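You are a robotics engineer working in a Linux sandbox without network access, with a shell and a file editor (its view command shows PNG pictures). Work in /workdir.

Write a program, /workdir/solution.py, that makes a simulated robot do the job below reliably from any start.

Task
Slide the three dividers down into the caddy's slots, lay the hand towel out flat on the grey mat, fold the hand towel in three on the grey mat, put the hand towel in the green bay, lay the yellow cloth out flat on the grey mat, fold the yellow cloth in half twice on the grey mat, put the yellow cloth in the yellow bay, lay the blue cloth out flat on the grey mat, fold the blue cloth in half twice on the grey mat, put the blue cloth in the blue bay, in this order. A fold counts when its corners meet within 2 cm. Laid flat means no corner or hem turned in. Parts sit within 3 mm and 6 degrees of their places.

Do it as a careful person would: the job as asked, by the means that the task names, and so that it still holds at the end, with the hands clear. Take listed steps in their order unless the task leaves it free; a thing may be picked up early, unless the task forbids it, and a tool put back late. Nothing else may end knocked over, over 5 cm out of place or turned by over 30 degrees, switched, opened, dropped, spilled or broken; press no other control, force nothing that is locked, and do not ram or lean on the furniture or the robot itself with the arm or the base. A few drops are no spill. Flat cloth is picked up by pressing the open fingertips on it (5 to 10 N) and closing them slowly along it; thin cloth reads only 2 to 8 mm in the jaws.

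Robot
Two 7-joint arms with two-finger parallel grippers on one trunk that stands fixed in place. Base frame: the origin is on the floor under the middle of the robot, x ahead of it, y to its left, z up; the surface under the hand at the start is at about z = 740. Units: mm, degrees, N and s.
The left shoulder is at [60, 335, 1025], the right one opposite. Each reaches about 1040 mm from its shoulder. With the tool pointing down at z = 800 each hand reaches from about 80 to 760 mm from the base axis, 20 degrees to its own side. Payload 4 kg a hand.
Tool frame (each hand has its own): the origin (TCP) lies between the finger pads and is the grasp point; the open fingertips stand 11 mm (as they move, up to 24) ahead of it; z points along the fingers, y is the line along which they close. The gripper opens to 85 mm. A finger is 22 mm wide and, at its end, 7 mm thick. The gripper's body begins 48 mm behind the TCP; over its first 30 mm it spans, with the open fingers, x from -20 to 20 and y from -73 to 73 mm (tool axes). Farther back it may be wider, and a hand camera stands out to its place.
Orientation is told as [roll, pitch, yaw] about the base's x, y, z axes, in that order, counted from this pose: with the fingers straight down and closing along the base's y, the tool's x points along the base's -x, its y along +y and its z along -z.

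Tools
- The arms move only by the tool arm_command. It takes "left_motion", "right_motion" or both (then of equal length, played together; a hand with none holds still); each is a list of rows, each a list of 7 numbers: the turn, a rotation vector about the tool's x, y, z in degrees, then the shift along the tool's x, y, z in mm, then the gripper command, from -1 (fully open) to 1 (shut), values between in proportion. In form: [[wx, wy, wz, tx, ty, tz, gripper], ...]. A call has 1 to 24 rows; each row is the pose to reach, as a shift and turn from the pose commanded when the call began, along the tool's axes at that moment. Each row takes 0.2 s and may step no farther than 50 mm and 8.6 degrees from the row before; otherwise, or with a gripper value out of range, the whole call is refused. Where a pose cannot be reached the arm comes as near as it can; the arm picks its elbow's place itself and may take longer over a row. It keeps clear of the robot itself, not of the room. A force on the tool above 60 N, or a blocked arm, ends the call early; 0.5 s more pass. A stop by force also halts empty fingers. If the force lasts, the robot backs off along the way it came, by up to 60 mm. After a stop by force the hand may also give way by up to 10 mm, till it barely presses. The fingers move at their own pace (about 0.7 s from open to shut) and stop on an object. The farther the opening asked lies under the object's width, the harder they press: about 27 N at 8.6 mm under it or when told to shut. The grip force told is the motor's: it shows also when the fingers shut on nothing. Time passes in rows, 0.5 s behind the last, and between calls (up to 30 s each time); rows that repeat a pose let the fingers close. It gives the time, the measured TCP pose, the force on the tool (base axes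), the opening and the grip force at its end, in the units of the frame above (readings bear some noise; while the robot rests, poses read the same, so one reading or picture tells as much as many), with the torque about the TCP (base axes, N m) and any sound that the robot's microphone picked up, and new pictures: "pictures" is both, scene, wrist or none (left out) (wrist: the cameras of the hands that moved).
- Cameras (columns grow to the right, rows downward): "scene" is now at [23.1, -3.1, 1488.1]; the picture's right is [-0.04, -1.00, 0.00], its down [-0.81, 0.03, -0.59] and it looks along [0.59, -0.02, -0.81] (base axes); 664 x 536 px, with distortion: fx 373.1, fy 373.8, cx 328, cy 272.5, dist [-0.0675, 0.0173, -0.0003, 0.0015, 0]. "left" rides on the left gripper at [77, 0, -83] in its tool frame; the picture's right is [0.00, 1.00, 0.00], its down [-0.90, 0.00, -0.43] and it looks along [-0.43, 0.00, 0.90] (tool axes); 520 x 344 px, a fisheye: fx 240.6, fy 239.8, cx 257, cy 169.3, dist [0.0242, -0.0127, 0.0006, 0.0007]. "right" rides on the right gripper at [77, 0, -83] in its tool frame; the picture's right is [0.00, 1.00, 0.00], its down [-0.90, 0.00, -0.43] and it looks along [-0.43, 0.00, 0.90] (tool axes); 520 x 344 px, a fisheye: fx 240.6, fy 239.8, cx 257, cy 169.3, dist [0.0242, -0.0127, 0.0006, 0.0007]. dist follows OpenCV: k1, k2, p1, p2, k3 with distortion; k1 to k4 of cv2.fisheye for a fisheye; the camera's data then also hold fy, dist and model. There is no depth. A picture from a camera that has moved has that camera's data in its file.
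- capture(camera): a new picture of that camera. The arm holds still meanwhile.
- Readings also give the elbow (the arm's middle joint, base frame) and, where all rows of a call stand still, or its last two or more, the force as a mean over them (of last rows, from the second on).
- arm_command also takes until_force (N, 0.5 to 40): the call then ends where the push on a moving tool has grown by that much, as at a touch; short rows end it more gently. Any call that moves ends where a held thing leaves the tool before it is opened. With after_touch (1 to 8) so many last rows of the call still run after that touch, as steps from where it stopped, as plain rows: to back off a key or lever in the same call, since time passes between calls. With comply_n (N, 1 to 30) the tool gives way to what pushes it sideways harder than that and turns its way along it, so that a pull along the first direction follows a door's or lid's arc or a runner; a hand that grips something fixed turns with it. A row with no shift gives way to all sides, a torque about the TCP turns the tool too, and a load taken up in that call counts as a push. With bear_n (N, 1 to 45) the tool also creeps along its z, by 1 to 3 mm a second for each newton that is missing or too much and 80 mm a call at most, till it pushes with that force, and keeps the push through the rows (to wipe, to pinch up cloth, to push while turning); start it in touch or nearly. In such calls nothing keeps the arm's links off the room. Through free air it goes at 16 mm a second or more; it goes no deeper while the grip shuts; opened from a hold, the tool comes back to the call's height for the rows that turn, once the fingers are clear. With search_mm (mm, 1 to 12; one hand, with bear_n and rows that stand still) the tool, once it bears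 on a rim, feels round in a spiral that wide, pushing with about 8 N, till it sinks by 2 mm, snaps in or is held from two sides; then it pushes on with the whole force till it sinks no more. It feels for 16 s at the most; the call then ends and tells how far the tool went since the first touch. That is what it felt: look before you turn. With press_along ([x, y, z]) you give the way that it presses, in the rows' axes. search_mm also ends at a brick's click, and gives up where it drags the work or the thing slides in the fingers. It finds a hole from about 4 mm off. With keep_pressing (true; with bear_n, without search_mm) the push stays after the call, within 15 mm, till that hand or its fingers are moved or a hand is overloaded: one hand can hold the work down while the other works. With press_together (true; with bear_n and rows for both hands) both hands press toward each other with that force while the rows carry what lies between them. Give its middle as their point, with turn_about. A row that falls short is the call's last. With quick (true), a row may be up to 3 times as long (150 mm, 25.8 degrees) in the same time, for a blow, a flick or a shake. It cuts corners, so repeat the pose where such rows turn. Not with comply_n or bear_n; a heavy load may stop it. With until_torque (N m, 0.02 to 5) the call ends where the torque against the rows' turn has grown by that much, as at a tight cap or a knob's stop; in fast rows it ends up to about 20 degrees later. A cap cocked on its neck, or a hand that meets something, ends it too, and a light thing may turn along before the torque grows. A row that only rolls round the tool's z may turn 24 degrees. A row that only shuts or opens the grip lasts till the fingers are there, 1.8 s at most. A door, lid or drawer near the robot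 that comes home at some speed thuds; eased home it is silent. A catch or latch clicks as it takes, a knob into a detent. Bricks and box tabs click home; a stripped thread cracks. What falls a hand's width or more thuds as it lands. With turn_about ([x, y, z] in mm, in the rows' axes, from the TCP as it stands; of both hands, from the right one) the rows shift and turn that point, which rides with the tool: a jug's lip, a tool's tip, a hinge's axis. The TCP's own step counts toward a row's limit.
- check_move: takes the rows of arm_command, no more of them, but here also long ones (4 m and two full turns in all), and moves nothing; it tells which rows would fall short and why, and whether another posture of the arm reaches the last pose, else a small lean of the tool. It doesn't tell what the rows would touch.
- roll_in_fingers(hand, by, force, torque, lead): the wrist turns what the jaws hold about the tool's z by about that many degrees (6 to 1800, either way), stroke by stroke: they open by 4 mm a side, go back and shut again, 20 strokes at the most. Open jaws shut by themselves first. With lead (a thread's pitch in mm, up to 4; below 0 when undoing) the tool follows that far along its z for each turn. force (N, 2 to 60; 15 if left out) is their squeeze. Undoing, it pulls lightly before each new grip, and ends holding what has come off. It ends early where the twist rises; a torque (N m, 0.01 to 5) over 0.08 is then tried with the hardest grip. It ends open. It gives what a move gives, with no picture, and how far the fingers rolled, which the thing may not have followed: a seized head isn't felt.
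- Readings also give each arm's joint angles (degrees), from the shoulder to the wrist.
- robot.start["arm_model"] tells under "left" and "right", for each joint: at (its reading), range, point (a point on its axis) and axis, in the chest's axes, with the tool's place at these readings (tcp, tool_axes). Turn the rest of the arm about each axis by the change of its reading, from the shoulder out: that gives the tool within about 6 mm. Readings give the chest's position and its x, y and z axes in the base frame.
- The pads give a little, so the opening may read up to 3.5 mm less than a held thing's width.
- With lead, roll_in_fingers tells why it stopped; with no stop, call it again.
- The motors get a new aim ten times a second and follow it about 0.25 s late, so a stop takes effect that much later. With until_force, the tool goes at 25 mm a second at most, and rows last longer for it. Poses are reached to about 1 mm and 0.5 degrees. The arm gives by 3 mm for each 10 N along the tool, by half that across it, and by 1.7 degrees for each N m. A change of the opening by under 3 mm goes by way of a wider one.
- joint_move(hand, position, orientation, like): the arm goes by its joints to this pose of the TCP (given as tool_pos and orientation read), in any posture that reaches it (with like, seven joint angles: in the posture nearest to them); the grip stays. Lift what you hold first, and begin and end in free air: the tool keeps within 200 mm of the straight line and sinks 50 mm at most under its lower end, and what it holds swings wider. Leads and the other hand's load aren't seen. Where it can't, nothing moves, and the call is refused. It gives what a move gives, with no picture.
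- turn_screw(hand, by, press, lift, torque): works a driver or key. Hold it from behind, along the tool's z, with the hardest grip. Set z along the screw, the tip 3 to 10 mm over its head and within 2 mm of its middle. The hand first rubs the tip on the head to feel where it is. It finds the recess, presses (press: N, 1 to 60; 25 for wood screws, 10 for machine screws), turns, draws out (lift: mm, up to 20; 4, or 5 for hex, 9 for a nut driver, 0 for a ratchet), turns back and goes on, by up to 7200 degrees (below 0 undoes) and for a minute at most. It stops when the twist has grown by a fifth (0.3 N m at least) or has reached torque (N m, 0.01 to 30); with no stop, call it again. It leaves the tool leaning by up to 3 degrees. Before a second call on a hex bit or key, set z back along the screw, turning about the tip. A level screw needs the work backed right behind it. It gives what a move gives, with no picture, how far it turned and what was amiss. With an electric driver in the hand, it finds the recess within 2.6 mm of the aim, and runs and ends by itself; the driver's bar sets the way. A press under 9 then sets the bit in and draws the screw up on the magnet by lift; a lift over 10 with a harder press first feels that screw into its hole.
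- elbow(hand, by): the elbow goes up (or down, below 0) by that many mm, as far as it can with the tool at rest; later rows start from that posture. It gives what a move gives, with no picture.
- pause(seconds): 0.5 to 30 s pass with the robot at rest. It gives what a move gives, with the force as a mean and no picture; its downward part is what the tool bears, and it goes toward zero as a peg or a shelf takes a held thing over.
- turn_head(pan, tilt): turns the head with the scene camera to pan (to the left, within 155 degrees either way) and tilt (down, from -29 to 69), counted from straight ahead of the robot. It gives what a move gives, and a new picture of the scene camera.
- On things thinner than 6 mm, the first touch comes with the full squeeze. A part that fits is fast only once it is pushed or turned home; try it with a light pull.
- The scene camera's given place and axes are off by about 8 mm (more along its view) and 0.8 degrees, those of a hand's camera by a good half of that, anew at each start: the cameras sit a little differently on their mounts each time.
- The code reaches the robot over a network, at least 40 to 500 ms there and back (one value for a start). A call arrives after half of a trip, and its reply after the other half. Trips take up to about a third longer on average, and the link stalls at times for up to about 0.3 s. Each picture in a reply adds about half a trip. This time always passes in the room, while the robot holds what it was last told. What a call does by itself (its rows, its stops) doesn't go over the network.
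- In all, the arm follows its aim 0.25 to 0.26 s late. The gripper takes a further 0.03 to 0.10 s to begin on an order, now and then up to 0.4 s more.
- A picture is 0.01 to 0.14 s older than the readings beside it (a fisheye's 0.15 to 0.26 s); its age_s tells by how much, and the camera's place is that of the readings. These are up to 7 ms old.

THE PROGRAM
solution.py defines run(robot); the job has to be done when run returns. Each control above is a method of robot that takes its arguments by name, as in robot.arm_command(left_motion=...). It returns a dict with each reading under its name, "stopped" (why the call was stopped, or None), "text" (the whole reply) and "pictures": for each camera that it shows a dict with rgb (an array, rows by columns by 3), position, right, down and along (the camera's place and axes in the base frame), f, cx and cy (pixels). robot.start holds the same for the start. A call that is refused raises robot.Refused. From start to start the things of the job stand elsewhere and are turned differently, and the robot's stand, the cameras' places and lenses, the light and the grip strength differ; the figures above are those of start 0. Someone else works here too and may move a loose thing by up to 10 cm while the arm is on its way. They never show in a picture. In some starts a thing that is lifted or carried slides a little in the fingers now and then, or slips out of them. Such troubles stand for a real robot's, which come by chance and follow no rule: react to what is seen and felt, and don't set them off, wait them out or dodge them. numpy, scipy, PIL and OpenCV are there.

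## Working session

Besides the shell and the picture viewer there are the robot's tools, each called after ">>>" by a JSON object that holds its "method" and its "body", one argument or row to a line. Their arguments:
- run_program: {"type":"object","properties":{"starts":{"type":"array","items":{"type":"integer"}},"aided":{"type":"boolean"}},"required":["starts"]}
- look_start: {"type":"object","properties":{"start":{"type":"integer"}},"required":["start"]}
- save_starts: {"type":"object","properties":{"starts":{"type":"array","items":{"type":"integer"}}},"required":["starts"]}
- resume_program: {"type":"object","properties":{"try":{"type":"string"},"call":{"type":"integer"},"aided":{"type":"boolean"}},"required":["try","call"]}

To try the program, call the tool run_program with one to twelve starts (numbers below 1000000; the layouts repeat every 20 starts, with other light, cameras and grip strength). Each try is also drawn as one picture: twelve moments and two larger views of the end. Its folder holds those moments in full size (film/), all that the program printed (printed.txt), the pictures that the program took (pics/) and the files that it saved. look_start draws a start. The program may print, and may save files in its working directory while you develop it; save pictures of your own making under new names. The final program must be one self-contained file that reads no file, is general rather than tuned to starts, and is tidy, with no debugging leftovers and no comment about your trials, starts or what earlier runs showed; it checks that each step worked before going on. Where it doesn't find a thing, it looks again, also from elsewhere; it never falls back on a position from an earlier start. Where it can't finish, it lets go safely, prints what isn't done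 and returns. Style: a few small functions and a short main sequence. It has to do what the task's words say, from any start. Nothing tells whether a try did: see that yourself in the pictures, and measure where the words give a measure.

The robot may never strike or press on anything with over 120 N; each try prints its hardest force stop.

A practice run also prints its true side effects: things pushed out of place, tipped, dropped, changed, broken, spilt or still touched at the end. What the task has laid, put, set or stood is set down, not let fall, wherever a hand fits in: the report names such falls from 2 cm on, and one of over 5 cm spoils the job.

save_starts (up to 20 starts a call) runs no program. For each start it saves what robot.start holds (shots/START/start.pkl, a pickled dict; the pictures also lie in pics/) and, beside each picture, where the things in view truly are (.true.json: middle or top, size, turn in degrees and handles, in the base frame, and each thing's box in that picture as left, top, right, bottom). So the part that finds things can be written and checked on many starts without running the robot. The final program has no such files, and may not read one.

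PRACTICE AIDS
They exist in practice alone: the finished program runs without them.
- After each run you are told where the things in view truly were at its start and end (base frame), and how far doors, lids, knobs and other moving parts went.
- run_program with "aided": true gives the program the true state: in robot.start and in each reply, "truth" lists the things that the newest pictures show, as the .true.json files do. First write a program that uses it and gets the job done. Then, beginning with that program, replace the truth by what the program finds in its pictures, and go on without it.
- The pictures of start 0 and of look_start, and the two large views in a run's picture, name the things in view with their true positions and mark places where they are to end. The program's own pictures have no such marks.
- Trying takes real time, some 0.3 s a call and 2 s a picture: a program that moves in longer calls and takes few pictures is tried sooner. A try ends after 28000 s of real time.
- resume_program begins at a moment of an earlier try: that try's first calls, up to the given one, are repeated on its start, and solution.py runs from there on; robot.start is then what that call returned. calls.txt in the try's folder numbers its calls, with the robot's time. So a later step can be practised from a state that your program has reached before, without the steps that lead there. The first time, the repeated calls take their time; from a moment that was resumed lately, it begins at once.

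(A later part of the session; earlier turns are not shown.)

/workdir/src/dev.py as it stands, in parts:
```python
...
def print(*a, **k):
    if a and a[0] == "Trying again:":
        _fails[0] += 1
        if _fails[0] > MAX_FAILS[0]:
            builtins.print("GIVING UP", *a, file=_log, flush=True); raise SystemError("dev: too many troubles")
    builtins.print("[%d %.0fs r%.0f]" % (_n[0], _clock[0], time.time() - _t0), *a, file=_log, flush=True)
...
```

```bash
cd /workdir && cat src/caddy.py src/sight.py
```

```text
# ---------------------------------------------------------------- the caddy

# In the caddy's own frame: each bay's middle and half sizes, and the middles of the slots.
BAYS = {"green": ((89.0, 0.0), (74.0, 177.0)), "yellow": ((-76.0, -90.0), (87.0, 87.0)),
        "blue": ((-76.0, 90.0), (87.0, 87.0))}
SLOTS = ((13.0, -91.0), (-77.6, 0.0), (13.0, 91.0))
CADDY_HALF = np.array([167.0, 181.0])
POST = np.array([13.0, 0.0])
FLOOR, RIM = 4.0, 34.0              # heights over the mat
# Views for calibration: the camera's place (outward from the shoulder, aside, up) and the wrist's turn.
SURVEY_VIEWS = ((-150, 0, 210, 45), (-50, -140, 170, 100), (0, 0, 230, 150), (90, 0, 190, 200), (-50, 140, 170, 270))
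TABLE = grid((100, -800), (1100, 800), 5.0)


def rough_caddy(view, z):
    """The caddy's pose from the pattern of its bays, and the share of that pattern that is seen."""
    top = view.sample(view.rgb, at_height(TABLE, z))
    return peak(TABLE, *matches(np.dstack([tint(top, colour) > 0.17 for colour in BAYS]), TABLE,
                                lambda p: np.dstack([(np.abs(p - mid) < half).all(-1) for mid, half in BAYS.values()]),
                                (250, 250), range(-180, 180, 4)))


def bay_edges(view, pose, z, span):
    """The bays' edges in a picture: points in the caddy's frame, their outward normals, the pixels where they show."""
    found = []
    eye, steps, light = local(pose, view.origin), np.linspace(-span, span, 41), view.rgb.max(2)
    for colour, (mid, half) in BAYS.items():
        strength = tint(view.rgb, colour)
        for axis, sign in ((0, 1), (0, -1), (1, 1), (1, -1)):
            normal = np.eye(2)[axis] * sign
            along = np.arange(14 - half[1 - axis], half[1 - axis] - 13, 8.0)
            points = mid + normal * half[axis] + np.outer(along, np.eye(2)[1 - axis])
            if CADDY_HALF[axis] - 8 < points[0] @ normal < eye @ normal:
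                continue
            points, facing = points[length(points - POST) > 25], (points[0] - eye) @ normal > 25
            lines = at_height(placed(pose, points[:, None] + steps[:, None] * normal), z)
            for point, line, row, lit in zip(points, view.project(lines), view.sample(strength, lines, np.nan),
                                             view.sample(light, lines)):
                dim, coloured = lit.min() < 0.55 * lit[0], row[:5].mean() > 0.17
                row = row * lit if dim else row
                level = row[:5].mean()
                if coloured and np.isfinite(row).all() and row[-3:].min() < level / 3 < row[0] / 2 and (facing or not dim):
                    k = np.argmax(row < level / 2)
                    share = (row[k - 1] - level / 2) / (row[k - 1] - row[k])
                    found.append((point, normal, line[k - 1] + share * (line[k] - line[k - 1])))
    return [np.array(column) for column in zip(*found)]


def fit_caddy(pictures, pose, z, mount, calibrate=False, spans=(22, 8, 4), doubt=6.0):
    """The caddy's pose from one camera's pictures, with that camera's mount; the pose is None if they don't fit."""
    def unpack(x):
        return x[:3], x[4:] if calibrate else mount

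    def misfit(x):
        pose, mount = unpack(x)
        errors = [mount / ([0.02] * 3 + [12.0] * 3), [x[3] + 0.4], (pose - start) * [1, 1, 3] / doubt]
        for picture, (points, normals, pixels) in edges:
            view = View(picture, mount)
            seen = view.on_level(pixels, z)
            gaps = ((local(pose, seen) - points) * normals).sum(1)
            errors.append(gaps * view.focal[0] / length(seen - view.origin) - x[3])
        return np.concatenate(errors)

    start, x = pose, np.concatenate([pose, [0.0], mount if calibrate else []])
    for span in spans:
        edges = [(p, bay_edges(View(p, unpack(x)[1]), x[:3], z, span)) for p in pictures]
        edges = [(picture, found) for picture, found in edges if found]
        fit = least_squares(misfit, x, loss="soft_l1", f_scale=0.4, x_scale="jac", max_nfev=25)
        x = fit.x
    near = np.abs(fit.fun[10:]) < 0.8
    sound = edges and near.mean() > 0.5 and np.abs(np.vstack([found[1] for _, found in edges]))[near].sum(0).min() >= 6
    return unpack(x) if sound else (None, mount)


def bare_mat(view, z, caddy):
    """Which points of TABLE show nothing but the mat, which is the plain grey surface round the caddy."""
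    top = cv2.GaussianBlur(view.sample(view.rgb, at_height(TABLE, z)).astype(np.float32), (0, 0), 0.7)
    hue, beyond = hues(top), (np.abs(local(caddy, TABLE)) - CADDY_HALF).max(-1)
    plain = (ndimage.gaussian_gradient_magnitude(np.log(top[..., 1] + 4), 0.7) < 0.035) & (beyond > 0)
    near = plain & (beyond > 30) & (beyond < 250) & (length(hue) < 0.25) & (top.max(-1) > 70)
    return largest(plain & (length(hue - np.median(hue[near], axis=0)) < 0.08))


def largest(mask):
    labels, count = ndimage.label(mask)
    return labels == np.bincount(labels[mask]).argmax() if count else mask


class Room:
    """What is known of the workplace."""

    def __init__(self, rig):
        self.rig = rig
        self.mat = 740.0
        self.caddy = None
        self.sure = False           # whether a hand's camera has confirmed the caddy's pose
        self.free = None            # where on TABLE the mat shows
        self.blocked = np.zeros(TABLE.shape[:2], bool)      # where the cloth in hand has no room
        self.filled = []

    def park(self, *hands):
        """Lifts the hands clear, and only then opens them and takes them out of the head camera's way."""
        rig = self.rig
        for hand in hands:
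            for _ in range(3):
                now = rig.pose(hand)
                if length(now[:3] - PARK[hand][:3]) < 10:
                    break
                clear = shifted(now, dz=max(self.mat + 150 - now[2], 0))
                if now[2] < self.mat + 140 and rig.move({hand: clear}):
                    continue
                if rig.opening[hand] < OPEN:
                    rig.grip([hand], OPEN, rows=1)
                rig.swing(hand, PARK[hand])

    def reach(self, poses, opening):
        """Takes the empty hands through free air to these poses; a hand that has none gets out of the other's way."""
        rig, goals = self.rig, {**PARK, **poses}
        if "right" not in poses and goals["left"][1] > 60:
            goals["right"] = STANDBY
        low = [hand for hand in HANDS if rig.pose(hand)[2] < self.mat + 90]
        if low:
            rig.move({hand: shifted(rig.pose(hand), dz=self.mat + 110 - rig.pose(hand)[2]) for hand in low})
        paths, depth = rig.route(goals)
        if depth > 5:
            print("ROUTE", round(depth), [rig.pose(hand) for hand in HANDS], goals)
        if depth > 20:
            raise Trouble("the arms are in each other's way")
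        if rig.move(paths, 245, opening, rest=1):
            raise Trouble("a hand was stopped on its way")
        rig.settle(*HANDS)

    def find_caddy(self):
        """Finds the caddy with the head's camera, turning the head if need be."""
        for turn in (None, (-30, 50), (30, 50), (0, 55)):
            if turn:
                self.rig.last = self.rig.robot.turn_head(pan=turn[0], tilt=turn[1])
            pose, share = rough_caddy(self.rig.look("scene"), self.mat + FLOOR)
            if share > 0.45:
                if not self.sure or length(pose[:2] - self.caddy[:2]) > 25 or abs(wrap(pose[2] - self.caddy[2])) > 8:
                    self.caddy = pose
                return
        raise Trouble("the caddy is not to be seen")

    def map_mat(self, view, hidden=False):
        """Notes where the mat is free, its faint printed lines included. What lies under a cloth is as it was."""
        bare = bare_mat(view, self.mat, self.caddy)
        self.free = bare | ~ndimage.binary_opening(~bare, np.ones((3, 3)), border_value=1)
        self.blocked = np.where(hidden, self.blocked, ~self.free) | (np.abs(local(self.caddy, TABLE)) < CADDY_HALF + 3).all(-1)

    def on_mat(self, points, margin=0):
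        """Which points lie within the outline of the free mat and the caddy, or a margin beyond it."""
        known = self.free | (np.abs(local(self.caddy, TABLE)) < CADDY_HALF).all(-1)
        hull = cv2.fillConvexPoly(np.zeros(known.shape, np.float32), cv2.convexHull(cv2.findNonZero(np.uint8(known))), 1)
        return lookup(np.float32(5 * ndimage.distance_transform_edt(hull == 0) <= margin), TABLE, points) > 0.5

    def free_spot(self, half, wish):
        """The middle, nearest to wish, of an upright box of free mat; where there is none, of the freest box."""
        size = 2 * np.round(np.asarray(half) / 5).astype(int) + 1
        taken = ndimage.uniform_filter(np.float32(self.blocked), size, mode="constant", cval=1) * size.prod()
        cost = 20 * np.maximum(taken - 2, 0) + length(TABLE - wish)
        return TABLE[np.unravel_index(cost.argmin(), cost.shape)]

    def feel_floor(self, hand):
        """Learns the mat's height by touching the floor of the green bay."""
        spot = placed(self.caddy, BAYS["green"][0])
        above = np.array([*spot, self.mat + 70, 0, 0, bearing(spot - SHOULDER[hand][:2]) + SIDE[hand] * 70])
        self.rig.travel({hand: above}, self.mat + 130, opening=0)
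        if not self.rig.move({hand: shifted(above, dz=-80)}, speed=20, until_force=3):
            raise Trouble("the caddy's floor was not felt")
        self.mat = self.rig.pose(hand)[2] + 0.3 * self.rig.force(hand)[2] - TIP - FLOOR
        self.rig.move({hand: above}, opening=OPEN)

    def calibrate(self, hand):
        """Learns how a hand's camera sits on its mount from several views of the caddy."""
        rig, pictures = self.rig, []
        away = bearing(self.caddy[:2] - SHOULDER[hand][:2])
        for out, aside, height, turn in SURVEY_VIEWS:
            eye = at_height(placed([*self.caddy[:2], away], (out, aside * SIDE[hand])), self.mat + height)
            rig.move({hand: rig.viewpoint(hand, eye, away + SIDE[hand] * turn)}, opening=OPEN, rest=1)
            pictures.append(rig.picture(hand))
        pose, rig.mounts[hand] = fit_caddy(pictures, self.caddy, self.mat + FLOOR, rig.mounts[hand], True, (30, 12, 6, 4))
        self.sure = pose is not None
        if self.sure:
            self.caddy = pose
        return self.sure

    def survey(self):
        """Finds the caddy and the mat's height, and calibrates the hands' cameras on the caddy."""
        self.park(*HANDS)
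        self.find_caddy()
        self.map_mat(self.rig.look("scene"))
        self.feel_floor("right")
        for hand in ("right", "left"):
            for _ in range(3):
                done = self.calibrate(hand)
                self.park(hand)
                if done:
                    break
                self.find_caddy()
            else:
                raise Trouble(f"the {hand} camera could not be calibrated")
        self.calibrate_head()

    def calibrate_head(self):
        rig = self.rig
        rig.mounts["scene"] = fit_caddy([rig.picture("scene")], self.caddy, self.mat + FLOOR, np.zeros(6), True, (30, 12, 6), 0.05)[1]


# ---------------------------------------------------------------- seeing cloth

SIZES = {"green": np.array([346.0, 246.0]), "yellow": np.array([245.0, 245.0]), "blue": np.array([245.0, 245.0])}
HUES = {"green": (-0.475, -0.38), "yellow": (0.215, -0.87), "blue": (-0.415, 0.43)}     # against the mat's
Corner = namedtuple("Corner", "tip at score")


class Outline:
    """A cloth's outline on the mat, counter-clockwise in steps of 1 mm, with the shading inside it."""

    def __init__(self, mask, points, top):
        self.mask, self.grid = mask, points
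        self.shade = ndimage.gaussian_filter(np.log(top[..., 1] + 4.0), 1.0)
        cell = points[1, 0, 0] - points[0, 0, 0]
        self.depth = cell * ndimage.distance_transform_edt(mask)
        rim = max(cv2.findContours(np.uint8(mask), cv2.RETR_EXTERNAL, cv2.CHAIN_APPROX_NONE)[0], key=len)[:, 0, ::-1]
        rim = ndimage.gaussian_filter1d(points[0, 0] + cell * rim, 1.2, axis=0, mode="wrap")
        rim = np.vstack([rim, rim[:1]])
        rim = rim if cv2.contourArea(np.float32(rim), True) > 0 else rim[::-1]
        run = np.concatenate([[0], length(np.diff(rim, axis=0)).cumsum()])
        self.rim = np.column_stack([np.interp(np.arange(run[-1]), run, column) for column in rim.T])
        self.area = mask.sum() * cell ** 2
        self.middle = points[mask].mean(0)

    def stretch(self, first, last):
        return self.rim.take(range(first, last + 1) if first < last else range(first, last - 1, -1), 0, mode="wrap")

    def nearest(self, point):
        return self.rim[length(self.rim - point).argmin()]

    def edge(self, at):
        """A point of the outline and the way that is outward there."""
        piece = self.stretch(at - 10, at + 10)
        return piece[10], bearing(piece[-1] - piece[0]) - 90

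    def bow(self, first, last):
        """How far a stretch of the outline strays from a straight line."""
        piece = self.stretch(first, last)
        return np.abs(local([*piece[0], bearing(piece[-1] - piece[0])], piece)[:, 1]).max()

    def corners(self):
        """The outline's tips, those first that look most like the cloth's own corners."""
        ahead, behind = np.roll(self.rim, -18, 0) - self.rim, self.rim - np.roll(self.rim, 18, 0)
        turns = wrap(bearing(ahead.T) - bearing(behind.T))
        tips = np.flatnonzero((turns == ndimage.maximum_filter1d(turns, 31, mode="wrap")) & (turns > min(35, turns.max() - 1)))
        return sorted((Corner(self.rim[at], at, self.cornerness(at)) for at in tips), key=lambda corner: -corner.score)

    def cornerness(self, at):
        """A cloth's own corner is sharp, square, straight-edged and evenly lit; a fold's is seldom all of that."""
        arms = [self.stretch(at + 5 * k, at + 34 * k) for k in (-1, 1)]
        ways = [unit(arm[15:].mean(0) - arm[:15].mean(0)) for arm in arms]
        normals = np.array([(-way[1], way[0]) for way in ways])
        bent = max(np.std(arm @ normal) for arm, normal in zip(arms, normals))
        tip = np.linalg.lstsq(normals, [arm.mean(0) @ normal for arm, normal in zip(arms, normals)], rcond=None)[0]
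        blunt = length(self.stretch(at - 10, at + 10) - tip).min()
        angle = np.degrees(np.arccos(np.clip(ways[0] @ ways[1], -1, 1)))
        near = self.shade[(self.depth > 4) & (length(self.grid - self.rim[at]) < 55)]
        uneven = np.ptp(np.percentile(near, (2, 98))) if near.size else 1.0
        shape = np.exp(-((angle - 90) / 16) ** 2 - (bent / 0.9) ** 2 - (max(blunt - 2, 0) / 2.5) ** 2)
        return shape * (0.4 + 0.6 * np.exp(-(uneven / 0.17) ** 2))

    def figure(self, way):
        """The corners of the four-sided figure that fits best: rear left, rear right, front right, front left along way."""
        middle, _, turn = cv2.minAreaRect(np.float32(self.rim))
        lines = []
        for outward in way + wrap(turn - way, 90) + np.array([90, 180, 270, 0]):
            out, along = local([*middle, outward], self.rim).T
            side = (out / out.max() > np.abs(along) / along.max()) & (np.abs(along) < 0.88 * along.max())
            slope, offset = np.polyfit(along[side], out[side], 1) if side.sum() > 9 else (0, out.max())
            normal = placed([0, 0, outward], (1, -slope))
            lines.append([*normal, -offset - normal @ middle])
        crossings = np.cross(lines, np.roll(lines, -1, 0))
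        return crossings[:, :2] / crossings[:, 2:]

    def misfit(self, figure):
        """How far the outline and a figure's border lie apart at the most."""
        border = np.linspace(figure, np.roll(figure, 1, 0), 120).reshape(-1, 1, 2)
        gaps = length(border - self.rim)
        return max(gaps.min(0).max(), gaps.min(1).max())


def likeness(room, view, colour):
    """For each pixel: 0 if it has the mat's hue, 1 if it has this cloth's, under a half for all else."""
    hue, table = hues(view.rgb), at_height(TABLE, room.mat)
    mat = np.median(view.sample(hue, table)[room.free & (view.sample(view.clear, table) > 0.9)], axis=0)
    along, across = np.moveaxis(local([*mat, bearing(HUES[colour])], hue) / length(HUES[colour]), -1, 0)
    return np.float32(along - 1.5 * np.maximum(np.abs(across) - 0.15, 0)) * view.clear


def trace(room, view, colour, points):
    """The outline of the cloth of this colour, outside the caddy, on a grid of points; None if it isn't there."""
    level = at_height(points, room.mat + 3)
    like = view.sample(likeness(room, view, colour), level)
    outside = (np.abs(local(room.caddy, points)) > CADDY_HALF + 4).any(-1) & room.on_mat(points, 60)
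    core = largest(ndimage.binary_opening((like > 0.7) & outside, iterations=2))
    mask = ndimage.binary_fill_holes(largest((like > 0.48) & ndimage.binary_dilation(core, iterations=5) & outside))
    if mask.mean() * np.ptp(points, axis=(0, 1)).prod() > 2500:
        return Outline(mask, points, view.sample(view.rgb, level))


def spot_cloth(room, colour):
    """A cloth's outline as the head's camera sees it, with the hands out of the way."""
    room.reach(PARK, OPEN)
    for turn in (None, (25, 50), (-25, 50), (0, 55)):
        if turn:
            room.rig.last = room.rig.robot.turn_head(pan=turn[0], tilt=turn[1])
        view = room.rig.look("scene")
        outline = trace(room, view, colour, TABLE)
        if outline:
            room.map_mat(view, ndimage.binary_dilation(outline.mask, iterations=5))
            return outline
    raise Trouble(f"the {colour} cloth is not to be seen")


def look_down(room, rim, margin):
    """A view from above of all within a margin of these points, by the nearer hand; the other one stands aside."""
    rig = room.rig
    hand = min(HANDS, key=lambda h: length(rim.mean(0) - SHOULDER[h][:2]))
    poses = []
    for yaw, pitch in product(range(0, 360, 15), (0, 10, 20)):
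        low, high = np.percentile(local([0, 0, yaw], rim), (0, 100), axis=0)
        middle, half = placed([0, 0, yaw], (low + high) / 2), (high - low) / 2 + margin
        poses.append(rig.overlook(hand, at_height(middle, room.mat), max(2.25 * half[0], 1.3 * half[1], 230), yaw, pitch, 9))
    room.reach({hand: min(poses, key=lambda p: 10 * strain(hand, p) + p[2] + 2 * abs(p[4] - 10)
                          + 0.5 * abs(wind(hand, p) - 200) + 0.3 * abs(wind(hand, p) - wind(hand, rig.pose(hand))))}, OPEN)
    return rig.look(hand)


def view_cloth(room, colour, rim=None):
    """A cloth's outline as a hand's camera sees it; rim is where it should be, if that is known."""
    for margin in (30, 50, 70, 90):
        rim = spot_cloth(room, colour).rim if rim is None else rim
        view = look_down(room, rim, margin)
        outline = trace(room, view, colour, grid(rim.min(0) - 130, rim.max(0) + 130, 1.0))
        rim = outline and outline.rim
        if outline and not outline.mask[[0, -1]].any() and not outline.mask[:, [0, -1]].any():
            outline.view = view
            if view.sample(cv2.erode(view.clear, np.ones((7, 7)), borderValue=0), at_height(rim, room.mat + 3)[None]).min() > 0.5:
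                return outline
    raise Trouble(f"the {colour} cloth is not to be seen whole")
```

```bash
cd /workdir && cat src/dev.py | head -80; grep -h ROUTE runs/016_*/log.txt | cut -c1-330 | shuf -n 14 --random-source=src/base.py
```

```text
# ---- development only
import pickle, time, sys, os, builtins, traceback
np.set_printoptions(suppress=True, precision=1, linewidth=220)
_log = open("log.txt", "w"); _t0 = time.time(); _n = [0]; _clock = [0.0]
_fails = [0]; MAX_FAILS = [3]
def print(*a, **k):
    if a and a[0] == "Trying again:":
        _fails[0] += 1
        if _fails[0] > MAX_FAILS[0]:
            builtins.print("GIVING UP", *a, file=_log, flush=True); raise SystemError("dev: too many troubles")
    builtins.print("[%d %.0fs r%.0f]" % (_n[0], _clock[0], time.time() - _t0), *a, file=_log, flush=True)
class Spy:
    def __init__(self, robot):
        self._r = robot; self.start = robot.start; self.Refused = robot.Refused; self.truth = robot.start.get("truth"); self.calls = open("spy.txt", "w")
    def __getattr__(self, name):
        f = getattr(self._r, name)
        def call(**k):
            _n[0] += 1
            r = f(**k)
            _clock[0] = r.get("clock", _clock[0])
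            if r.get("truth"): self.truth = r["truth"]
            if name == "capture":
                return r
            if name != "check_move":
                builtins.print(_n[0], name, {a: (len(b) if "motion" in a else b) for a, b in k.items()}, r.get("clock"), *[(r[h + "_tool_pos"], r[h + "_orientation"], r[h + "_contact_force"], r[h + "_width"], r[h + "_grasp_force"], r[h + "_joint angles"]) for h in HANDS if h + "_motion" in k or k.get("hand") == h], r["stopped"], file=self.calls, flush=True)
                odd = [l for l in r["text"].split("\n") if not l.startswith(("left", "right", "clock", "chest", "head", "stopped in row", "stops so far", "hardest press"))]
                if odd: print("TEXT", odd)
                if r["stopped"] and "as much as was asked" not in r["stopped"]: print("STOP", r["stopped"])
            return r
        return call
os.makedirs("v", exist_ok=True)
_pic = Rig.picture
def _picture(self, camera):
    p = _pic(self, camera)
    pickle.dump((camera, p, self.mounts[camera], {k: v for k, v in self.last.items() if k not in ("pictures", "text", "arm_model")}, dict(self.opening)), open("v/%04d.pkl" % _n[0], "wb"))
    return p
Rig.picture = _picture
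def save_state(room, tag):
    d = {k: v for k, v in room.__dict__.items() if k != "rig"}
    pickle.dump((d, room.rig.mounts, room.rig.seats, dict(room.rig.opening)), open("state_%s.pkl" % tag, "wb"))
    print("STATE", tag)
def load_state(robot, path):
    d, mounts, seats, opening = pickle.load(open(path, "rb"))
    rig = Rig.__new__(Rig); rig.robot = robot; rig.last = robot.start; rig.mounts, rig.seats, rig.opening = mounts, seats, opening
    rig.arms = {hand: Arm(robot.start['arm_model'][hand], robot.start['chest position']) for hand in HANDS}
    room = Room(rig); room.__dict__.update(d)
    if "left_tool_pos" not in rig.last:
        rig.last = robot.pause(seconds=0.5)
    return room
START = int(os.getcwd().split("start")[-1].split("_")[0]) if "start" in os.getcwd() else 0
os.makedirs("o", exist_ok=True)
def style_tag():
    return "%s l%d g%d s%d t%d" % ("stay" if STYLE["stay"] else "drag", STYLE["lean"], STYLE["gape"], STYLE["stroke"], STYLE["slant"])
def draw(outline, tag, marks=()):
    v, pts = outline.view, grid(outline.middle - 220, outline.middle + 219, 1.0)
    im = np.ascontiguousarray(v.sample(v.rgb, at_height(pts, 744))[::-1, ::-1, ::-1])
    px = lambda p: tuple(int(x) for x in (pts[-1, -1] - p)[::-1])
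    for c in outline.corners():
        if c.score > 0.05:
            cv2.putText(im, "%d" % (100 * c.score), px(c.tip + 24 * unit(c.tip - outline.middle) + (-6, 12)), 0, 0.7, (0, 0, 0), 2)
    for m in marks:
        cv2.circle(im, px(np.asarray(m)[:2]), 10, (255, 0, 255), 1)
    cv2.putText(im, "%d:%d" % (START, _n[0]), (5, 25), 0, 0.9, (255, 255, 255), 2)
    cv2.putText(im, tag, (5, 430), 0, 0.85, (0, 0, 255), 2)
    cv2.imwrite("o/%04d.png" % _n[0], im)
def run(robot):
    try:
        dev(Spy(robot))
    except Exception:
        print("dev stop" if "dev: too" in traceback.format_exc() else traceback.format_exc()[-700:]); builtins.print(traceback.format_exc()[-80:])
[241 631s r1449] ROUTE 57 [array([419.4, 236.8, 874.7,   0.1,   9.8,  90.3]), array([ 340.2, -199.3, 1000.6,   -0.1,   -0.2,  -29.6])] {'left': array([ 468.5,  119.4,  823.8,   -4. ,    0. , -182.8]), 'right': array([311. , 143.1, 823.8,   4. ,   0. , -11.9])}
[205 494s r1204] ROUTE 29 [array([ 435.5,  239.4,  989.4,    0.1,   10.2, -179.8]), array([ 341.4, -201.6,  997.6,    0. ,    0.3,  -30.1])] {'left': array([ 566.3,  116.1,  823.8,   -4. ,   -1.2, -182.7]), 'right': array([441.7, 121.9, 823.6,   4. ,  -7.3,   7.1])}
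[225 581s r1328] ROUTE 31 [array([324. , 244.2, 879. ,  -0.1,   9.8, 164.7]), array([ 341.6, -197.8,  997.9,   -0.1,   -0.2,  -30.1])] {'left': array([ 435.2,  174.3,  823.9,   -4. ,   -3.2, -182.8]), 'right': array([337. , 248.4, 823.9,   4. ,  -3.4, -78.7])}
[95 221s r468] ROUTE 29 [array([375.5, 192.6, 875.5,  -0.1,  10.1, 134.9]), array([ 337.5, -198.8, 1002.9,   -0.1,   -0.2,  -29.8])] {'left': array([ 428.8,   87.7,  823.6,   -3.2,    5.9, -227. ]), 'right': array([345.9, 171.6, 822. ,   4.2, -22.1, -57.1])}
[237 556s r1273] ROUTE 68 [array([395.8, 174.8, 945.1,   0.2,  10. , 105. ]), array([ 341.8, -196.8,  995.7,    0. ,   -0.3,  -29.6])] {'left': array([321.6,  20.4, 823.7,   4. ,   0. ,  10.7]), 'right': array([535.6,  53.7, 823.7,   4. ,   0. ,  -7.1])}
[245 642s r1465] ROUTE 57 [array([420.9, 235.5, 880.1,  -0.1,   9.9,  89.7]), array([ 340.4, -199.9,  999.8,    0.1,    0.2,  -29.9])] {'left': array([ 467.7,  115.4,  823.8,   -4. ,    0. , -180.2]), 'right': array([310.6, 139.6, 823.8,   4. ,   0. , -11.3])}
[273 681s r1687] ROUTE 34 [array([448. , 189.6, 875.6,   0.2,   9.9,  90.1]), array([ 339.3, -199.5,  999.1,   -0.3,   -0.2,  -30.1])] {'left': array([560.5,  93. , 823.9,   4. ,   0.5, 142. ]), 'right': array([374.7, 182.8, 823.9,  -4. ,  -0.8, -18.4])}
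[281 703s r1716] ROUTE 34 [array([450.8, 193.4, 877. ,  -0.1,  10.1,  89.9]), array([ 340.8, -199.9, 1000.7,    0.1,    0.2,  -30.2])] {'left': array([562.4,  96.5, 823.9,   4. ,   0.4, 141.5]), 'right': array([375.4, 186.7, 823.9,  -4. ,  -0.6, -19.4])}
[219 572s r1363] ROUTE 12 [array([346. , 417.7, 919.8,   0.1,  10.2, 179.9]), array([ 340.4, -199.9, 1000.2,   -0.2,   -0.1,  -30.2])] {'left': array([ 476.6,  388.2,  823.8,   -4. ,   -1.3, -130.2]), 'right': array([371.3, 311.4, 823.8,   4. ,  -1.4,  35.2])}
[276 710s r1623] ROUTE 38 [array([ 327.5,  341.8,  892.4,    0.1,   10. , -164.9]), array([ 340. , -200.7,  998.1,   -0.1,    0.2,  -29.9])] {'left': array([ 444.6,  253.7,  823.9,   -4. ,   -1.9, -215.2]), 'right': array([336. , 327.6, 823.9,   4. ,  -2.1, -46.9])}
[181 467s r1199] ROUTE 45 [array([420. , 236.9, 924.6,   0. ,   9.8,  90.1]), array([ 340.6, -199.8, 1000. ,   -0.3,    0. ,  -30. ])] {'left': array([ 467.7,  115.2,  823.8,   -4. ,    0. , -180. ]), 'right': array([310.3, 139.3, 823.8,   4. ,   0. , -11.9])}
[213 521s r1252] ROUTE 39 [array([430.5, 210.2, 927.7,  -0.2,  10. , 180. ]), array([ 339.4, -200.4,  999.3,    0. ,    0.2,  -29.9])] {'left': array([ 567.3,  112.6,  823.7,   -4. ,   -2.3, -180. ]), 'right': array([437.1, 119.1, 823.6,   4. ,  -6.7, -21.3])}
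[221 568s r1309] ROUTE 34 [array([326.9, 245.2, 876.7,   0.2,  10.1, 165. ]), array([ 340. , -198.3, 1003.6,    0. ,    0. ,  -30.2])] {'left': array([ 436.1,  170. ,  823.9,   -4. ,   -3. , -183.2]), 'right': array([334. , 247. , 823.9,   4. ,  -2.9, -80.3])}
[193 500s r1253] ROUTE 54 [array([424.1, 237.2, 873.6,   0.1,  10. ,  90. ]), array([ 339. , -198.9,  998.7,   -0.1,   -0.2,  -30.1])] {'left': array([ 467.2,  119.4,  823.8,   -4. ,    0. , -182.6]), 'right': array([310.1, 142.9, 823.8,   4. ,   0. , -12.2])}
```

```bash
cd /workdir && cat src/vision.py; ls runs/016_start106; head -c 1500 runs/016_start106/spy.txt; ls tools
```

```text
# ---------------------------------------------------------------- pictures

AXES = ("right", "down", "along")


class View:
    """A picture with its camera; mount is the camera's error (turn in rad, shift in mm, camera axes)."""

    def __init__(self, picture, mount=np.zeros(6)):
        self.rgb = picture["rgb"]
        axes = np.column_stack([picture[k] for k in AXES])
        self.axes = axes @ Rotation.from_rotvec(mount[:3]).as_matrix()
        self.origin = np.asarray(picture["position"]) + axes @ mount[3:]
        self.focal = np.array([picture["f"], picture.get("fy", picture["f"])])
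        self.centre = np.array([picture["cx"], picture["cy"]])
        self.dist = np.asarray(picture.get("dist", np.zeros(5)), float)
        self.fisheye = picture.get("model") == "fisheye"
        rows, columns = np.indices(self.rgb.shape[:2])
        aside, below = np.abs(columns - self.centre[0]), rows - self.centre[1]
        inside = (np.hypot(aside, below) < 250) & (below < np.where(aside < 62, 140, np.clip(aside - 80, 32, 85)))
        self.clear = np.float32(inside | (not self.fisheye))    # 0 where a hand's open fingers or the lens's rim show

    def project(self, points):
        """Pixels of base-frame points; those behind the camera land far outside the picture."""
        q = (np.asarray(points, float) - self.origin) @ self.axes
        if self.fisheye:
            r = np.hypot(q[..., 0], q[..., 1]) + 1e-9
            a = np.arctan2(r, q[..., 2])
            bent = a * np.polyval([*self.dist[3::-1], 1], np.minimum(a, 1.4) ** 2)
            flat = q[..., :2] * (bent / r)[..., None]
        else:
            k1, k2, p1, p2, k3 = self.dist
            x, y = np.moveaxis(q[..., :2] / np.maximum(q[..., 2:], 1e-3), -1, 0)
            s = np.minimum(x * x + y * y, 3.0)
            gain = 1 + s * (k1 + s * (k2 + s * k3))
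            flat = np.stack([x * gain + 2 * p1 * x * y + p2 * (s + 2 * x * x),
                             y * gain + 2 * p2 * x * y + p1 * (s + 2 * y * y)], -1)
        return np.clip(flat * self.focal + self.centre, -1e4, 1e4)

    def rays(self, pixels):
        flat = ((np.asarray(pixels, float) - self.centre) / self.focal).reshape(-1, 1, 2)
        undo = cv2.fisheye.undistortPoints if self.fisheye else cv2.undistortPoints
        flat = undo(flat, np.eye(3), self.dist).reshape(-1, 2)
        rays = np.column_stack([flat, np.ones(len(flat))]) @ self.axes.T
        return (rays / np.linalg.norm(rays, axis=1, keepdims=True)).reshape(*np.shape(pixels)[:-1], 3)

    def on_level(self, pixels, z):
        rays = self.rays(pixels)
        return self.origin + rays * ((z - self.origin[2]) / rays[..., 2:])

    def sample(self, image, points, outside=0):
        """The values of image, a picture of this camera, at a grid of base-frame points."""
        pixels = self.project(points).astype(np.float32)
        return cv2.remap(image, pixels[..., 0], pixels[..., 1], cv2.INTER_LINEAR, borderValue=outside)


def tint(rgb, colour):
    """How strongly each pixel has this colour: 0 or less for grey, over 0.2 for a bay or a cloth."""
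    r, g, b = np.moveaxis(rgb.astype(np.float32), -1, 0)
    lead = {"green": g - np.maximum(r, b), "blue": np.minimum(b - g, (b - r) / 2),
            "yellow": (np.minimum(r, g) - b - 1.5 * np.abs(r - g)) * 0.8}[colour]
    return lead / (np.maximum(np.maximum(r, g), b) + 8)


def hues(rgb):
    """Each pixel's red and blue against its green, which light and shade leave as they are."""
    logs = np.log(rgb + np.float32(4))
    return logs[..., ::2] - logs[..., 1:2]


def lightness(rgb):
    """Brightness, in which the bays' colours count about as light as the mat."""
    return (rgb * np.float32([1.3, 1.15, 1.0])).max(-1) + 1


def darkness(rgb):
    """1 where a pixel is as dark as a divider's face, 0 where it is as light as the mat, a bay or their shadows."""
    light = lightness(rgb)
    return np.clip((0.6 - light / np.percentile(light, 72)) / 0.2, 0, 1).astype(np.float32)


def matches(image, points, pattern, reach, yaws):
    """At each of a grid of points: how well pattern (weights over its own plane) fits the image, and at which yaw."""
    cell = points[1, 0, 0] - points[0, 0, 0]
    rim = np.round(np.asarray(reach) / cell).astype(int)
    padded = cv2.copyMakeBorder(image.astype(np.float32), rim[0], rim[0], rim[1], rim[1], cv2.BORDER_CONSTANT)
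    around = grid(-rim * cell, rim * cell, cell)
    scores, turns = np.full(points.shape[:2], -np.inf), np.zeros(points.shape[:2])
    for yaw in yaws:
        weights = pattern(local([0, 0, yaw], around)).astype(np.float32)
        score = cv2.matchTemplate(padded, weights, cv2.TM_CCORR) / weights.clip(0).sum()
        turns[score > scores] = yaw
        scores = np.maximum(scores, score)
    return scores, turns


def peak(points, scores, turns):
    spot = np.unravel_index(scores.argmax(), scores.shape)
    return np.array([*points[spot], turns[spot]]), scores[spot]


def lookup(image, points, spots):
    """The values at spots of an image that lies over a grid of points."""
    index = (np.asarray(spots) - points[0, 0]) / (points[1, 0, 0] - points[0, 0, 0])
    return ndimage.map_coordinates(image, np.moveaxis(index, -1, 0), np.float32, order=1, mode="nearest")


def fit_box(image, points, pose, half, give=(0, 0)):
    """Refines the pose of a box that is 1 in the image; a half size may change where give is 1.

    Returns the pose, the half sizes and the contrast across the outline.
    """
    def contrast(x):
        border = outline * (half + give * x[3:])
        inner, outer = (lookup(smooth, points, placed(x[:3], border + k * normals)) for k in (-1.3 * cell, 1.3 * cell))
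        return np.mean(inner - outer)

    long, short = np.linspace(-0.94, 0.94, 24), np.linspace(-0.6, 0.6, 8)
    outline = np.array([(u, k) for k in (-1, 1) for u in long] + [(k, v) for k in (-1, 1) for v in short])
    normals = np.trunc(outline)
    smooth, cell = ndimage.gaussian_filter(image, 0.9), points[1, 0, 0] - points[0, 0, 0]
    x = np.array([*pose, 0, 0])
    for step in (3.0, 1.0):
        simplex = x + step * np.vstack([np.zeros(5), np.diag([1, 1, 0.6, 1, 1])])
        x = minimize(lambda x: -contrast(x), x, method="Nelder-Mead", options={"initial_simplex": simplex}).x
    return x[:3], half + give * x[3:], contrast(x)
calls.txt
film
film.png
log.txt
o
pics
printed.txt
solution.py
spy.txt
v
1 joint_move {'hand': 'left', 'position': [330.0, 560.0, 1020.0], 'orientation': [0.0, 0.0, 130.0], 'like': [-49.80557109226519, 35.0, -12.0, 85.0, 5.0, 60.0, 84.80557109226518]} 3.9 ([329.9, 560.0, 1020.2], [0.1, 0.0, 130.1], [-0.5, 0.1, 0.4], 85.4, 0.1, [-61.5, 9.8, -24.4, 101.7, 4.3, 69.6, 85.8]) None
2 joint_move {'hand': 'right', 'position': [380.0, -400.0, 1020.0], 'orientation': [0.0, 0.0, -110.0], 'like': [-21.481991354748097, 35.0, -12.0, 85.0, 5.0, 60.0, 76.48199135474809]} 8.0 ([379.6, -400.5, 1020.1], [0.2, -0.1, -110.0], [0.4, 0.2, -0.8], 85.5, 0.1, [-45.2, 6.8, -36.3, 105.8, 4.5, 68.6, 77.5]) None
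4 arm_command {'left_motion': 2, 'right_motion': 2} 17.5 ([330.3, 559.8, 1020.1], [0.2, 0.0, 130.0], [0.0, 0.6, 0.0], 85.4, 0.1, [-61.4, 9.9, -24.5, 101.6, 4.3, 69.6, 85.8]) ([379.7, -400.2, 1020.1], [0.1, -0.1, -109.9], [-0.2, -0.1, -0.6], 85.5, 0.0, [-45.2, 6.8, -36.3, 105.8, 4.5, 68.6, 77.5]) None
6 arm_command {'left_motion': 9, 'right_motion': 9} 20.7 ([329.4, 560.3, 1019.6], [-0.6, 0.0, 130.0], [0.4, 0.5, 0.6], 85.4, 0.2, [-61.7, 9.3, -24.4, 102.5, 4.2, 68.6, 86.1]) ([646.9, -171.4, 875.7], [-0.3, 9.8, -165.0], [-0.4, 0.3, 0.1], 85.5, 0.1, [11.4, 42.4, -6.3, 77.5, 5.3, 50.5, -3.7]) None
8 arm_command {'left_motion': 4, 'right_motion': 4} 23.6 ([330.4, 560.1, 1020.0], [0.0, -0.1, 130.0], [0.0, 0.0, 0.3], 58.3, 0.0, [-61.4, 9.8, -24.4, 101.8, 4.4, 69.4, 85.7]) ([744.1, -109.0, 821.8], [-3.9, 1.4, -155.6], [0.3, 0.5, -1.4], 58.0, 0.1, [14.7, 72.5, -8.5, 21.8, 4.1, 8acts.py
bund.py
colstats.py
corners.py
fake.py
joints.py
lib.py
mont.py
om.py
pinchstat.py
pm.py
pv.py
sel.py
t_cal.py
t_cal2.py
t_cal3.py
t_cal4.py
t_div.py
t_div2.py
t_fit.py
t_lean.py
t_scene.py
t_scene2.py
t_slot.py
zo.py
```

```bash
cd /workdir && grep -v "ROUTE\|RELEASE\|TEXT" runs/016_start201/log.txt | cut -c1-170 | head -50; grep -c . runs/016_start201/log.txt; grep -n "quick" runs/016_start201/spy.txt | cut -c1-120 | head -5
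```

```text
[7 22s r39] FLAT? [-177.6  -96.1  -87.1 -112.2] 19.1 0.261
[7 22s r42] PLAN (np.float64(0.03), np.float64(4.5)) {'right': array([ 693.2, -270.9,  741.1,    4. ,    0. , -126.7])}
[13 37s r80] PINCH right tilt [4. 0.] shut 6.6 lifted 2.2
[19 56s r134] FLAT? [  -1.1  -98.7   -2.3 -137.5] 40.3 0.477
[19 56s r135] PLAN (np.float64(0.13), np.float64(0.2)) {'left': array([ 464.6,  208. ,  741.1,   -4. ,   -0. , -212.9])}
[25 69s r162] PINCH left tilt [-4. -0.] shut 6.3 lifted 1.6
[33 85s r197] FLAT? [ 26.4  22.5 -74.8 -29.5] 29.4 0.717
[33 85s r198] PLAN (np.float64(4.16), np.float64(1.5)) {'right': array([ 328.1,  307.7,  741.1,    4. ,    0. , -119.2]), 'left': array([ 437.3,  488.6,  741.1,    4. ,  
[39 101s r223] STOP stopped in row 3 (left hand): the held thing left the tool; the commanded pose is now the measured one
[39 101s r223] PINCH right tilt [4. 0.] shut 2.3 lifted 0.0
[39 101s r223] PINCH left tilt [4. 0.] shut 4.5 lifted 0.1
[39 101s r223] trouble: the cloth is not in the fingers
[45 113s r239] FLAT? [ 27.4   6.3 -90.1 -32.4] 33.1 0.696
[45 113s r241] PLAN (np.float64(0.47), np.float64(1.5)) {'left': array([ 450.3,  468.9,  741.1,    4. ,    0. , -120.7]), 'right': array([ 340.4,  303.9,  741.1,    4. , 
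[51 129s r267] PINCH left tilt [4. 0.] shut 2.8 lifted 2.8
[51 129s r267] PINCH right tilt [4. 0.] shut 2.7 lifted 2.7
[53 134s r281] taut 201 245.0 0
[61 156s r328] FLAT? [-1.8 -5.2 -0.9 -1.8] 5.2 0.987
[61 156s r328] MIDDLE two 48 10
[69 180s r368] PINCH left tilt [0. 0.] shut 4.1 lifted 2.2
[69 180s r368] PINCH right tilt [0. 0.] shut 3.7 lifted 3.2
[77 197s r410] FOLDED? [-1.4 -0.2  1.6  1.1] 4.0
[77 197s r410] MIDDLE mid 66 20
[83 214s r453] PINCH left tilt [0. 0.] shut 6.3 lifted 6.1
[90 227s r492] FOLDED? [ 1.7  4.4 11.1  8.5] 8.0
[92 232s r499] STOW one 48.0 0.1
[99 246s r524] PINCH left tilt [-4.  0.] shut 6.6 lifted 3.4
[106 260s r549] FOLDED? [ 8.6 -1.9  3.4  0.1] 8.1
[108 265s r553] STOW one 58.0 0.0
[115 278s r574] PINCH left tilt [-4.  0.] shut 14.4 lifted 13.7
[122 292s r618] FOLDED? [ 5.8 -2.6 -3.1 -1.5] 6.4
[127 302s r633] FLAT? [-124.5 -125.3 -123.6 -115.4] 6.3 0.254
[127 302s r635] PLAN (np.float64(0.28), np.float64(0.7)) {'left': array([ 453.8,  239.4,  741.1,    4. ,    0. , -177.4]), 'right': array([363.1, 159.8, 741.1,   4. ,   0
[133 317s r689] PINCH left tilt [4. 0.] shut 15.2 lifted 14.8
[133 317s r689] PINCH right tilt [4. 0.] shut 3.3 lifted 3.3
[135 322s r712] taut 130 326.4823227814083 0
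[142 339s r784] FLAT? [-102.9  -89.9 -122.1 -110.1] 20.3 0.313
[142 339s r785] PLAN (np.float64(0.02), np.float64(0.1)) {'left': array([ 410.9,   89.3,  741.1,   -4. ,    0. , -204.2])}
[148 352s r820] PINCH left tilt [-4.  0.] shut 5.5 lifted 2.2
[154 365s r859] FLAT? [  -3.8 -128.3  -78.6 -117.5] 17.9 0.348
[154 365s r861] PLAN (np.float64(0.13), np.float64(2.3)) {'right': array([388. , 325.7, 741.1,   4. ,   0. , -93.2]), 'left': array([408. , 519.5, 741.1,   4. ,   0. , -8
[160 381s r896] PINCH right tilt [4.  2.3] shut 3.9 lifted 3.9
[160 381s r896] PINCH left tilt [4. 0.] shut 14.6 lifted 14.0
[162 386s r915] taut 215 245.0 0
[169 409s r957] FLAT? [-118.8    8.  -123.1   -4.5] 23.5 0.511
[169 409s r958] PLAN (np.float64(1.84), np.float64(0.1)) {'left': array([ 540.3,  123.4,  741.1,   -4. ,    0. , -176.3]), 'right': array([329.4, 102.2, 741.1,   4. ,   0
[176 426s r991] PINCH left tilt [-4.  0.] shut 6.4 lifted 5.0
[176 426s r991] PINCH right tilt [4. 0.] shut 7.1 lifted 2.6
[178 431s r1008] taut 218 245.0 0
[185 449s r1068] FLAT? [-131.5    6.7 -121.5    3.5] 17.1 0.497
95
116:137 arm_command {'left_motion': 10, 'right_motion': 10, 'quick': True} 328.1 ([543.7, 525.3, 1084.9], [-10.7, 0.0, -
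156:180 arm_command {'left_motion': 10, 'right_motion': 10, 'quick': True} 437.1 ([552.9, 500.6, 1001.5], [-8.8, 3.2, -1
171:196 arm_command {'left_motion': 10, 'right_motion': 10, 'quick': True} 475.6 ([555.2, 479.5, 1010.4], [-7.0, 2.6, -1
186:212 arm_command {'left_motion': 10, 'right_motion': 10, 'quick': True} 514.7 ([547.2, 481.7, 1001.2], [-8.8, 1.7, 17
227:261 arm_command {'left_motion': 10, 'right_motion': 10, 'quick': True} 645.1 ([544.9, 523.0, 1093.7], [-10.2, 0.4, -
```

```bash
cd /workdir && cat tools/lib.py tools/acts.py | head -70
```

```text
import glob, pickle, os
for f in ['base','vision','rig','caddy','dividers','sight','cloth']:
    if os.path.exists(f'/workdir/src/{f}.py'): exec(open(f'/workdir/src/{f}.py').read())
np.set_printoptions(suppress=True,precision=1,linewidth=200)
def rundir(r): return '/workdir/runs/'+r if '_' in r else glob.glob('/workdir/runs/'+r+'*')[0]
def raw(run,n): return pickle.load(open(rundir(run)+'/v/%04d.pkl'%n,'rb'))
def load(run,n):
    cam,p,m,*_=raw(run,n); return View(p,m)
def numbers(run): return sorted(int(f[-8:-4]) for f in glob.glob(rundir(run)+'/v/*.pkl'))
def room_of(run):
    d, mounts, seats, opening = pickle.load(open(rundir(run)+'/state_survey.pkl','rb'))
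    room = Room(None); room.__dict__.update(d); return room
import sys,re
# usage: acts.py run start... -> one line per action: picture number, kind, pinches (hand, pitch, shut, lifted), taut
for s in sys.argv[2:]:
    line=''
    for l in open('/workdir/runs/%s_start%s/log.txt'%(sys.argv[1],s)):
        m=re.match(r'\[(\d+) [^]]*\] (\S+)(.*)',l)
        if not m: continue
        n,k,r=m.groups()
        if k in('PLAN','FOLD','STOW'): line+=' | %s%s'%(k[0],n)
        if k=='PINCH':
            t=re.search(r'tilt \[ *(\S+) +(\S+?) *\]',r); w=re.search(r'shut (\S+) lifted (\S+)',r)
            line+=' %s%s%d:%s'%(r[1],'' if 'True' in r else 'd',abs(float(t[2])),w[2])
    print(s,line)
```

```bash
cd /workdir && cat > /tmp/st.py <<'E'
import re,glob,cv2,numpy as np,itertools,collections
tags={}
for h,l,s in itertools.product((42,50),(35,45),(0,30,55)):
    im=np.zeros((440,440),np.uint8); cv2.putText(im,"h%d a15 l%d g30 t4 sh%d"%(h,l,s),(5,430),0,0.85,255,2); tags[h,l,s]=im>0
def tag(f):
    im=cv2.imread(f); m=(im[...,2]>240)&(im[...,1]<20)&(im[...,0]<20)
    return min(tags,key=lambda k:(tags[k]^m).sum())
rows=[]
for d in sorted(glob.glob('runs/016_*')):
    L=open(d+'/log.txt').read().split('\n'); cur=None
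    for l in L:
        m=re.match(r'\[(\d+) [^]]*\] (\S+)(.*)',l)
        if not m: continue
        n,k,r=m.groups()
        if k=='PLAN': cur=dict(n=int(n),worth=float(re.search(r'float64\(([\d.]+)',r)[1]),two='left' in r and 'right' in r,w=[]); cur['tag']=tag(d+'/o/%04d.png'%int(n))
        elif cur and k=='PINCH': cur['w'].append(float(r.split()[-1]))
        elif cur and k=='taut': cur['taut']=int(r.split()[0])
        elif cur and k=='trouble:': cur['tr']=r
        elif cur and k=='FLAT?':
            v=[float(x) for x in re.findall(r'-?\d+\.?\d*',r)]
            cur.update(ex=v[:4],mis=v[4],area=v[5],d=d[-3:],after=int(n)); rows.append(cur); cur=None
good=[r for r in rows if r['two'] and 'tr' not in r and r['area']>0.8]
for r in sorted(good,key=lambda r:r['tag'][::-1]): print(r['d'],r['n'],r['after'],r['tag'],r['worth'],r.get('taut'),r['w'],r['ex'],r['mis'],r['area'])
print(len(rows))
c=collections.Counter((r['tag'][0],'fingers' in r.get('tr','')) for r in rows); print(c)
E
python3 /tmp/st.py
```

```text
106 236 252 (42, 35, 0) 1.21 191 [2.2, 3.3] [-20.4, -3.7, -1.6, -1.0] 11.9 0.95
111 71 86 (42, 35, 0) 5.27 206 [2.5, 1.5] [-3.7, -4.9, -5.7, -4.1] 16.3 0.966
206 68 82 (42, 35, 0) 4.16 230 [1.8, 1.8] [-3.7, -7.5, -0.6, -3.7] 7.4 0.974
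209 49 67 (50, 35, 0) 4.8 201 [2.4, 2.0] [-4.2, -9.6, -5.2, -0.3] 8.0 0.967
209 239 254 (50, 35, 0) 4.54 213 [2.8, 2.3] [-4.0, -3.9, -1.0, -3.0] 9.9 0.981
106 68 83 (42, 45, 0) 1.89 190 [2.0, 2.9] [-9.6, -12.0, -4.9, 0.3] 8.4 0.951
111 55 71 (42, 45, 0) 0.38 202 [2.5, 2.3] [-43.4, -3.8, -43.8, -6.6] 2.5 0.812
203 21 37 (42, 45, 0) 6.23 197 [2.6, 2.3] [-5.5, -6.6, -0.8, -3.1] 4.2 0.976
208 53 68 (42, 45, 0) 1.78 217 [2.6, 1.6] [-3.7, -3.3, -4.2, -3.9] 3.8 0.976
209 223 239 (42, 45, 0) 0.42 191 [2.9, 2.4] [-7.8, -1.5, -22.9, -3.3] 5.5 0.934
111 251 266 (50, 45, 0) 0.34 185 [2.4, 3.7] [-37.5, -8.6, -18.8, -0.4] 11.8 0.867
119 120 135 (50, 45, 0) 2.87 207 [2.3, 3.0] [-2.0, -2.6, -4.0, -5.8] 4.2 0.978
201 45 61 (50, 45, 0) 0.47 201 [2.8, 2.7] [-1.8, -5.2, -0.9, -1.8] 5.2 0.987
204 48 63 (50, 45, 0) 0.46 151 [2.3, 2.5] [-1.7, -7.3, -2.0, -4.1] 3.8 0.976
106 252 268 (42, 35, 30) 1.33 207 [3.3, 2.1] [-5.5, -9.0, -13.2, 1.2] 10.5 0.951
119 105 120 (42, 35, 30) 0.38 186 [2.4, 2.6] [-10.6, -3.7, -24.3, -3.7] 4.7 0.923
207 161 177 (42, 35, 30) 0.13 213 [2.9, 2.8] [-9.6, -10.8, -2.5, -1.6] 5.4 0.956
207 259 275 (42, 35, 30) 1.02 201 [2.8, 1.9] [-4.8, -8.6, 0.3, -2.0] 6.3 0.975
106 83 99 (50, 35, 30) 1.86 195 [2.4, 2.9] [2.4, -1.5, -22.1, -2.9] 7.9 0.956
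204 148 164 (50, 35, 30) 7.96 209 [2.6, 2.5] [-12.7, -4.1, -22.9, -5.2] 19.8 0.912
106 51 68 (42, 45, 30) 3.24 194 [1.9, 3.0] [4.1, -1.2, -20.2, -3.0] 13.9 0.961
106 99 114 (42, 45, 30) 1.35 209 [2.4, 2.2] [-7.0, -9.1, -2.7, -0.6] 7.3 0.966
201 201 217 (50, 45, 30) 2.85 207 [2.2, 2.0] [-8.4, -5.0, 0.4, -2.1] 9.4 0.972
203 194 209 (50, 45, 30) 4.57 212 [2.4, 2.2] [-25.5, -1.7, -2.9, -2.3] 6.7 0.941
205 129 146 (50, 35, 55) 0.47 201 [2.5, 2.8] [-3.1, -11.2, -9.3, -5.9] 3.8 0.948
207 63 78 (50, 35, 55) 1.32 205 [2.9, 2.5] [-2.0, -5.6, -2.7, -5.0] 3.7 0.977
202 50 65 (42, 45, 55) 3.02 216 [2.6, 1.9] [-3.7, -3.8, -3.3, -3.1] 6.8 0.98
204 164 180 (42, 45, 55) 0.43 185 [2.3, 2.6] [-2.9, -6.5, -3.0, -2.9] 8.1 0.972
205 53 70 (42, 45, 55) 4.95 205 [2.4, 2.5] [-2.2, -8.1, -6.3, -1.2] 4.1 0.971
111 234 251 (50, 45, 55) 2.03 198 [2.4, 2.8] [-12.7, -4.4, -22.2, -3.2] 10.4 0.919
203 209 225 (50, 45, 55) 3.05 209 [2.1, 2.9] [-43.4, -4.3, -25.2, -3.6] 6.7 0.855
209 33 49 (50, 45, 55) 7.32 201 [2.6, 2.3] [5.3, -6.8, -20.3, -2.1] 7.5 0.955
188
Counter({(50, False): 92, (42, False): 86, (42, True): 9, (50, True): 1})
```

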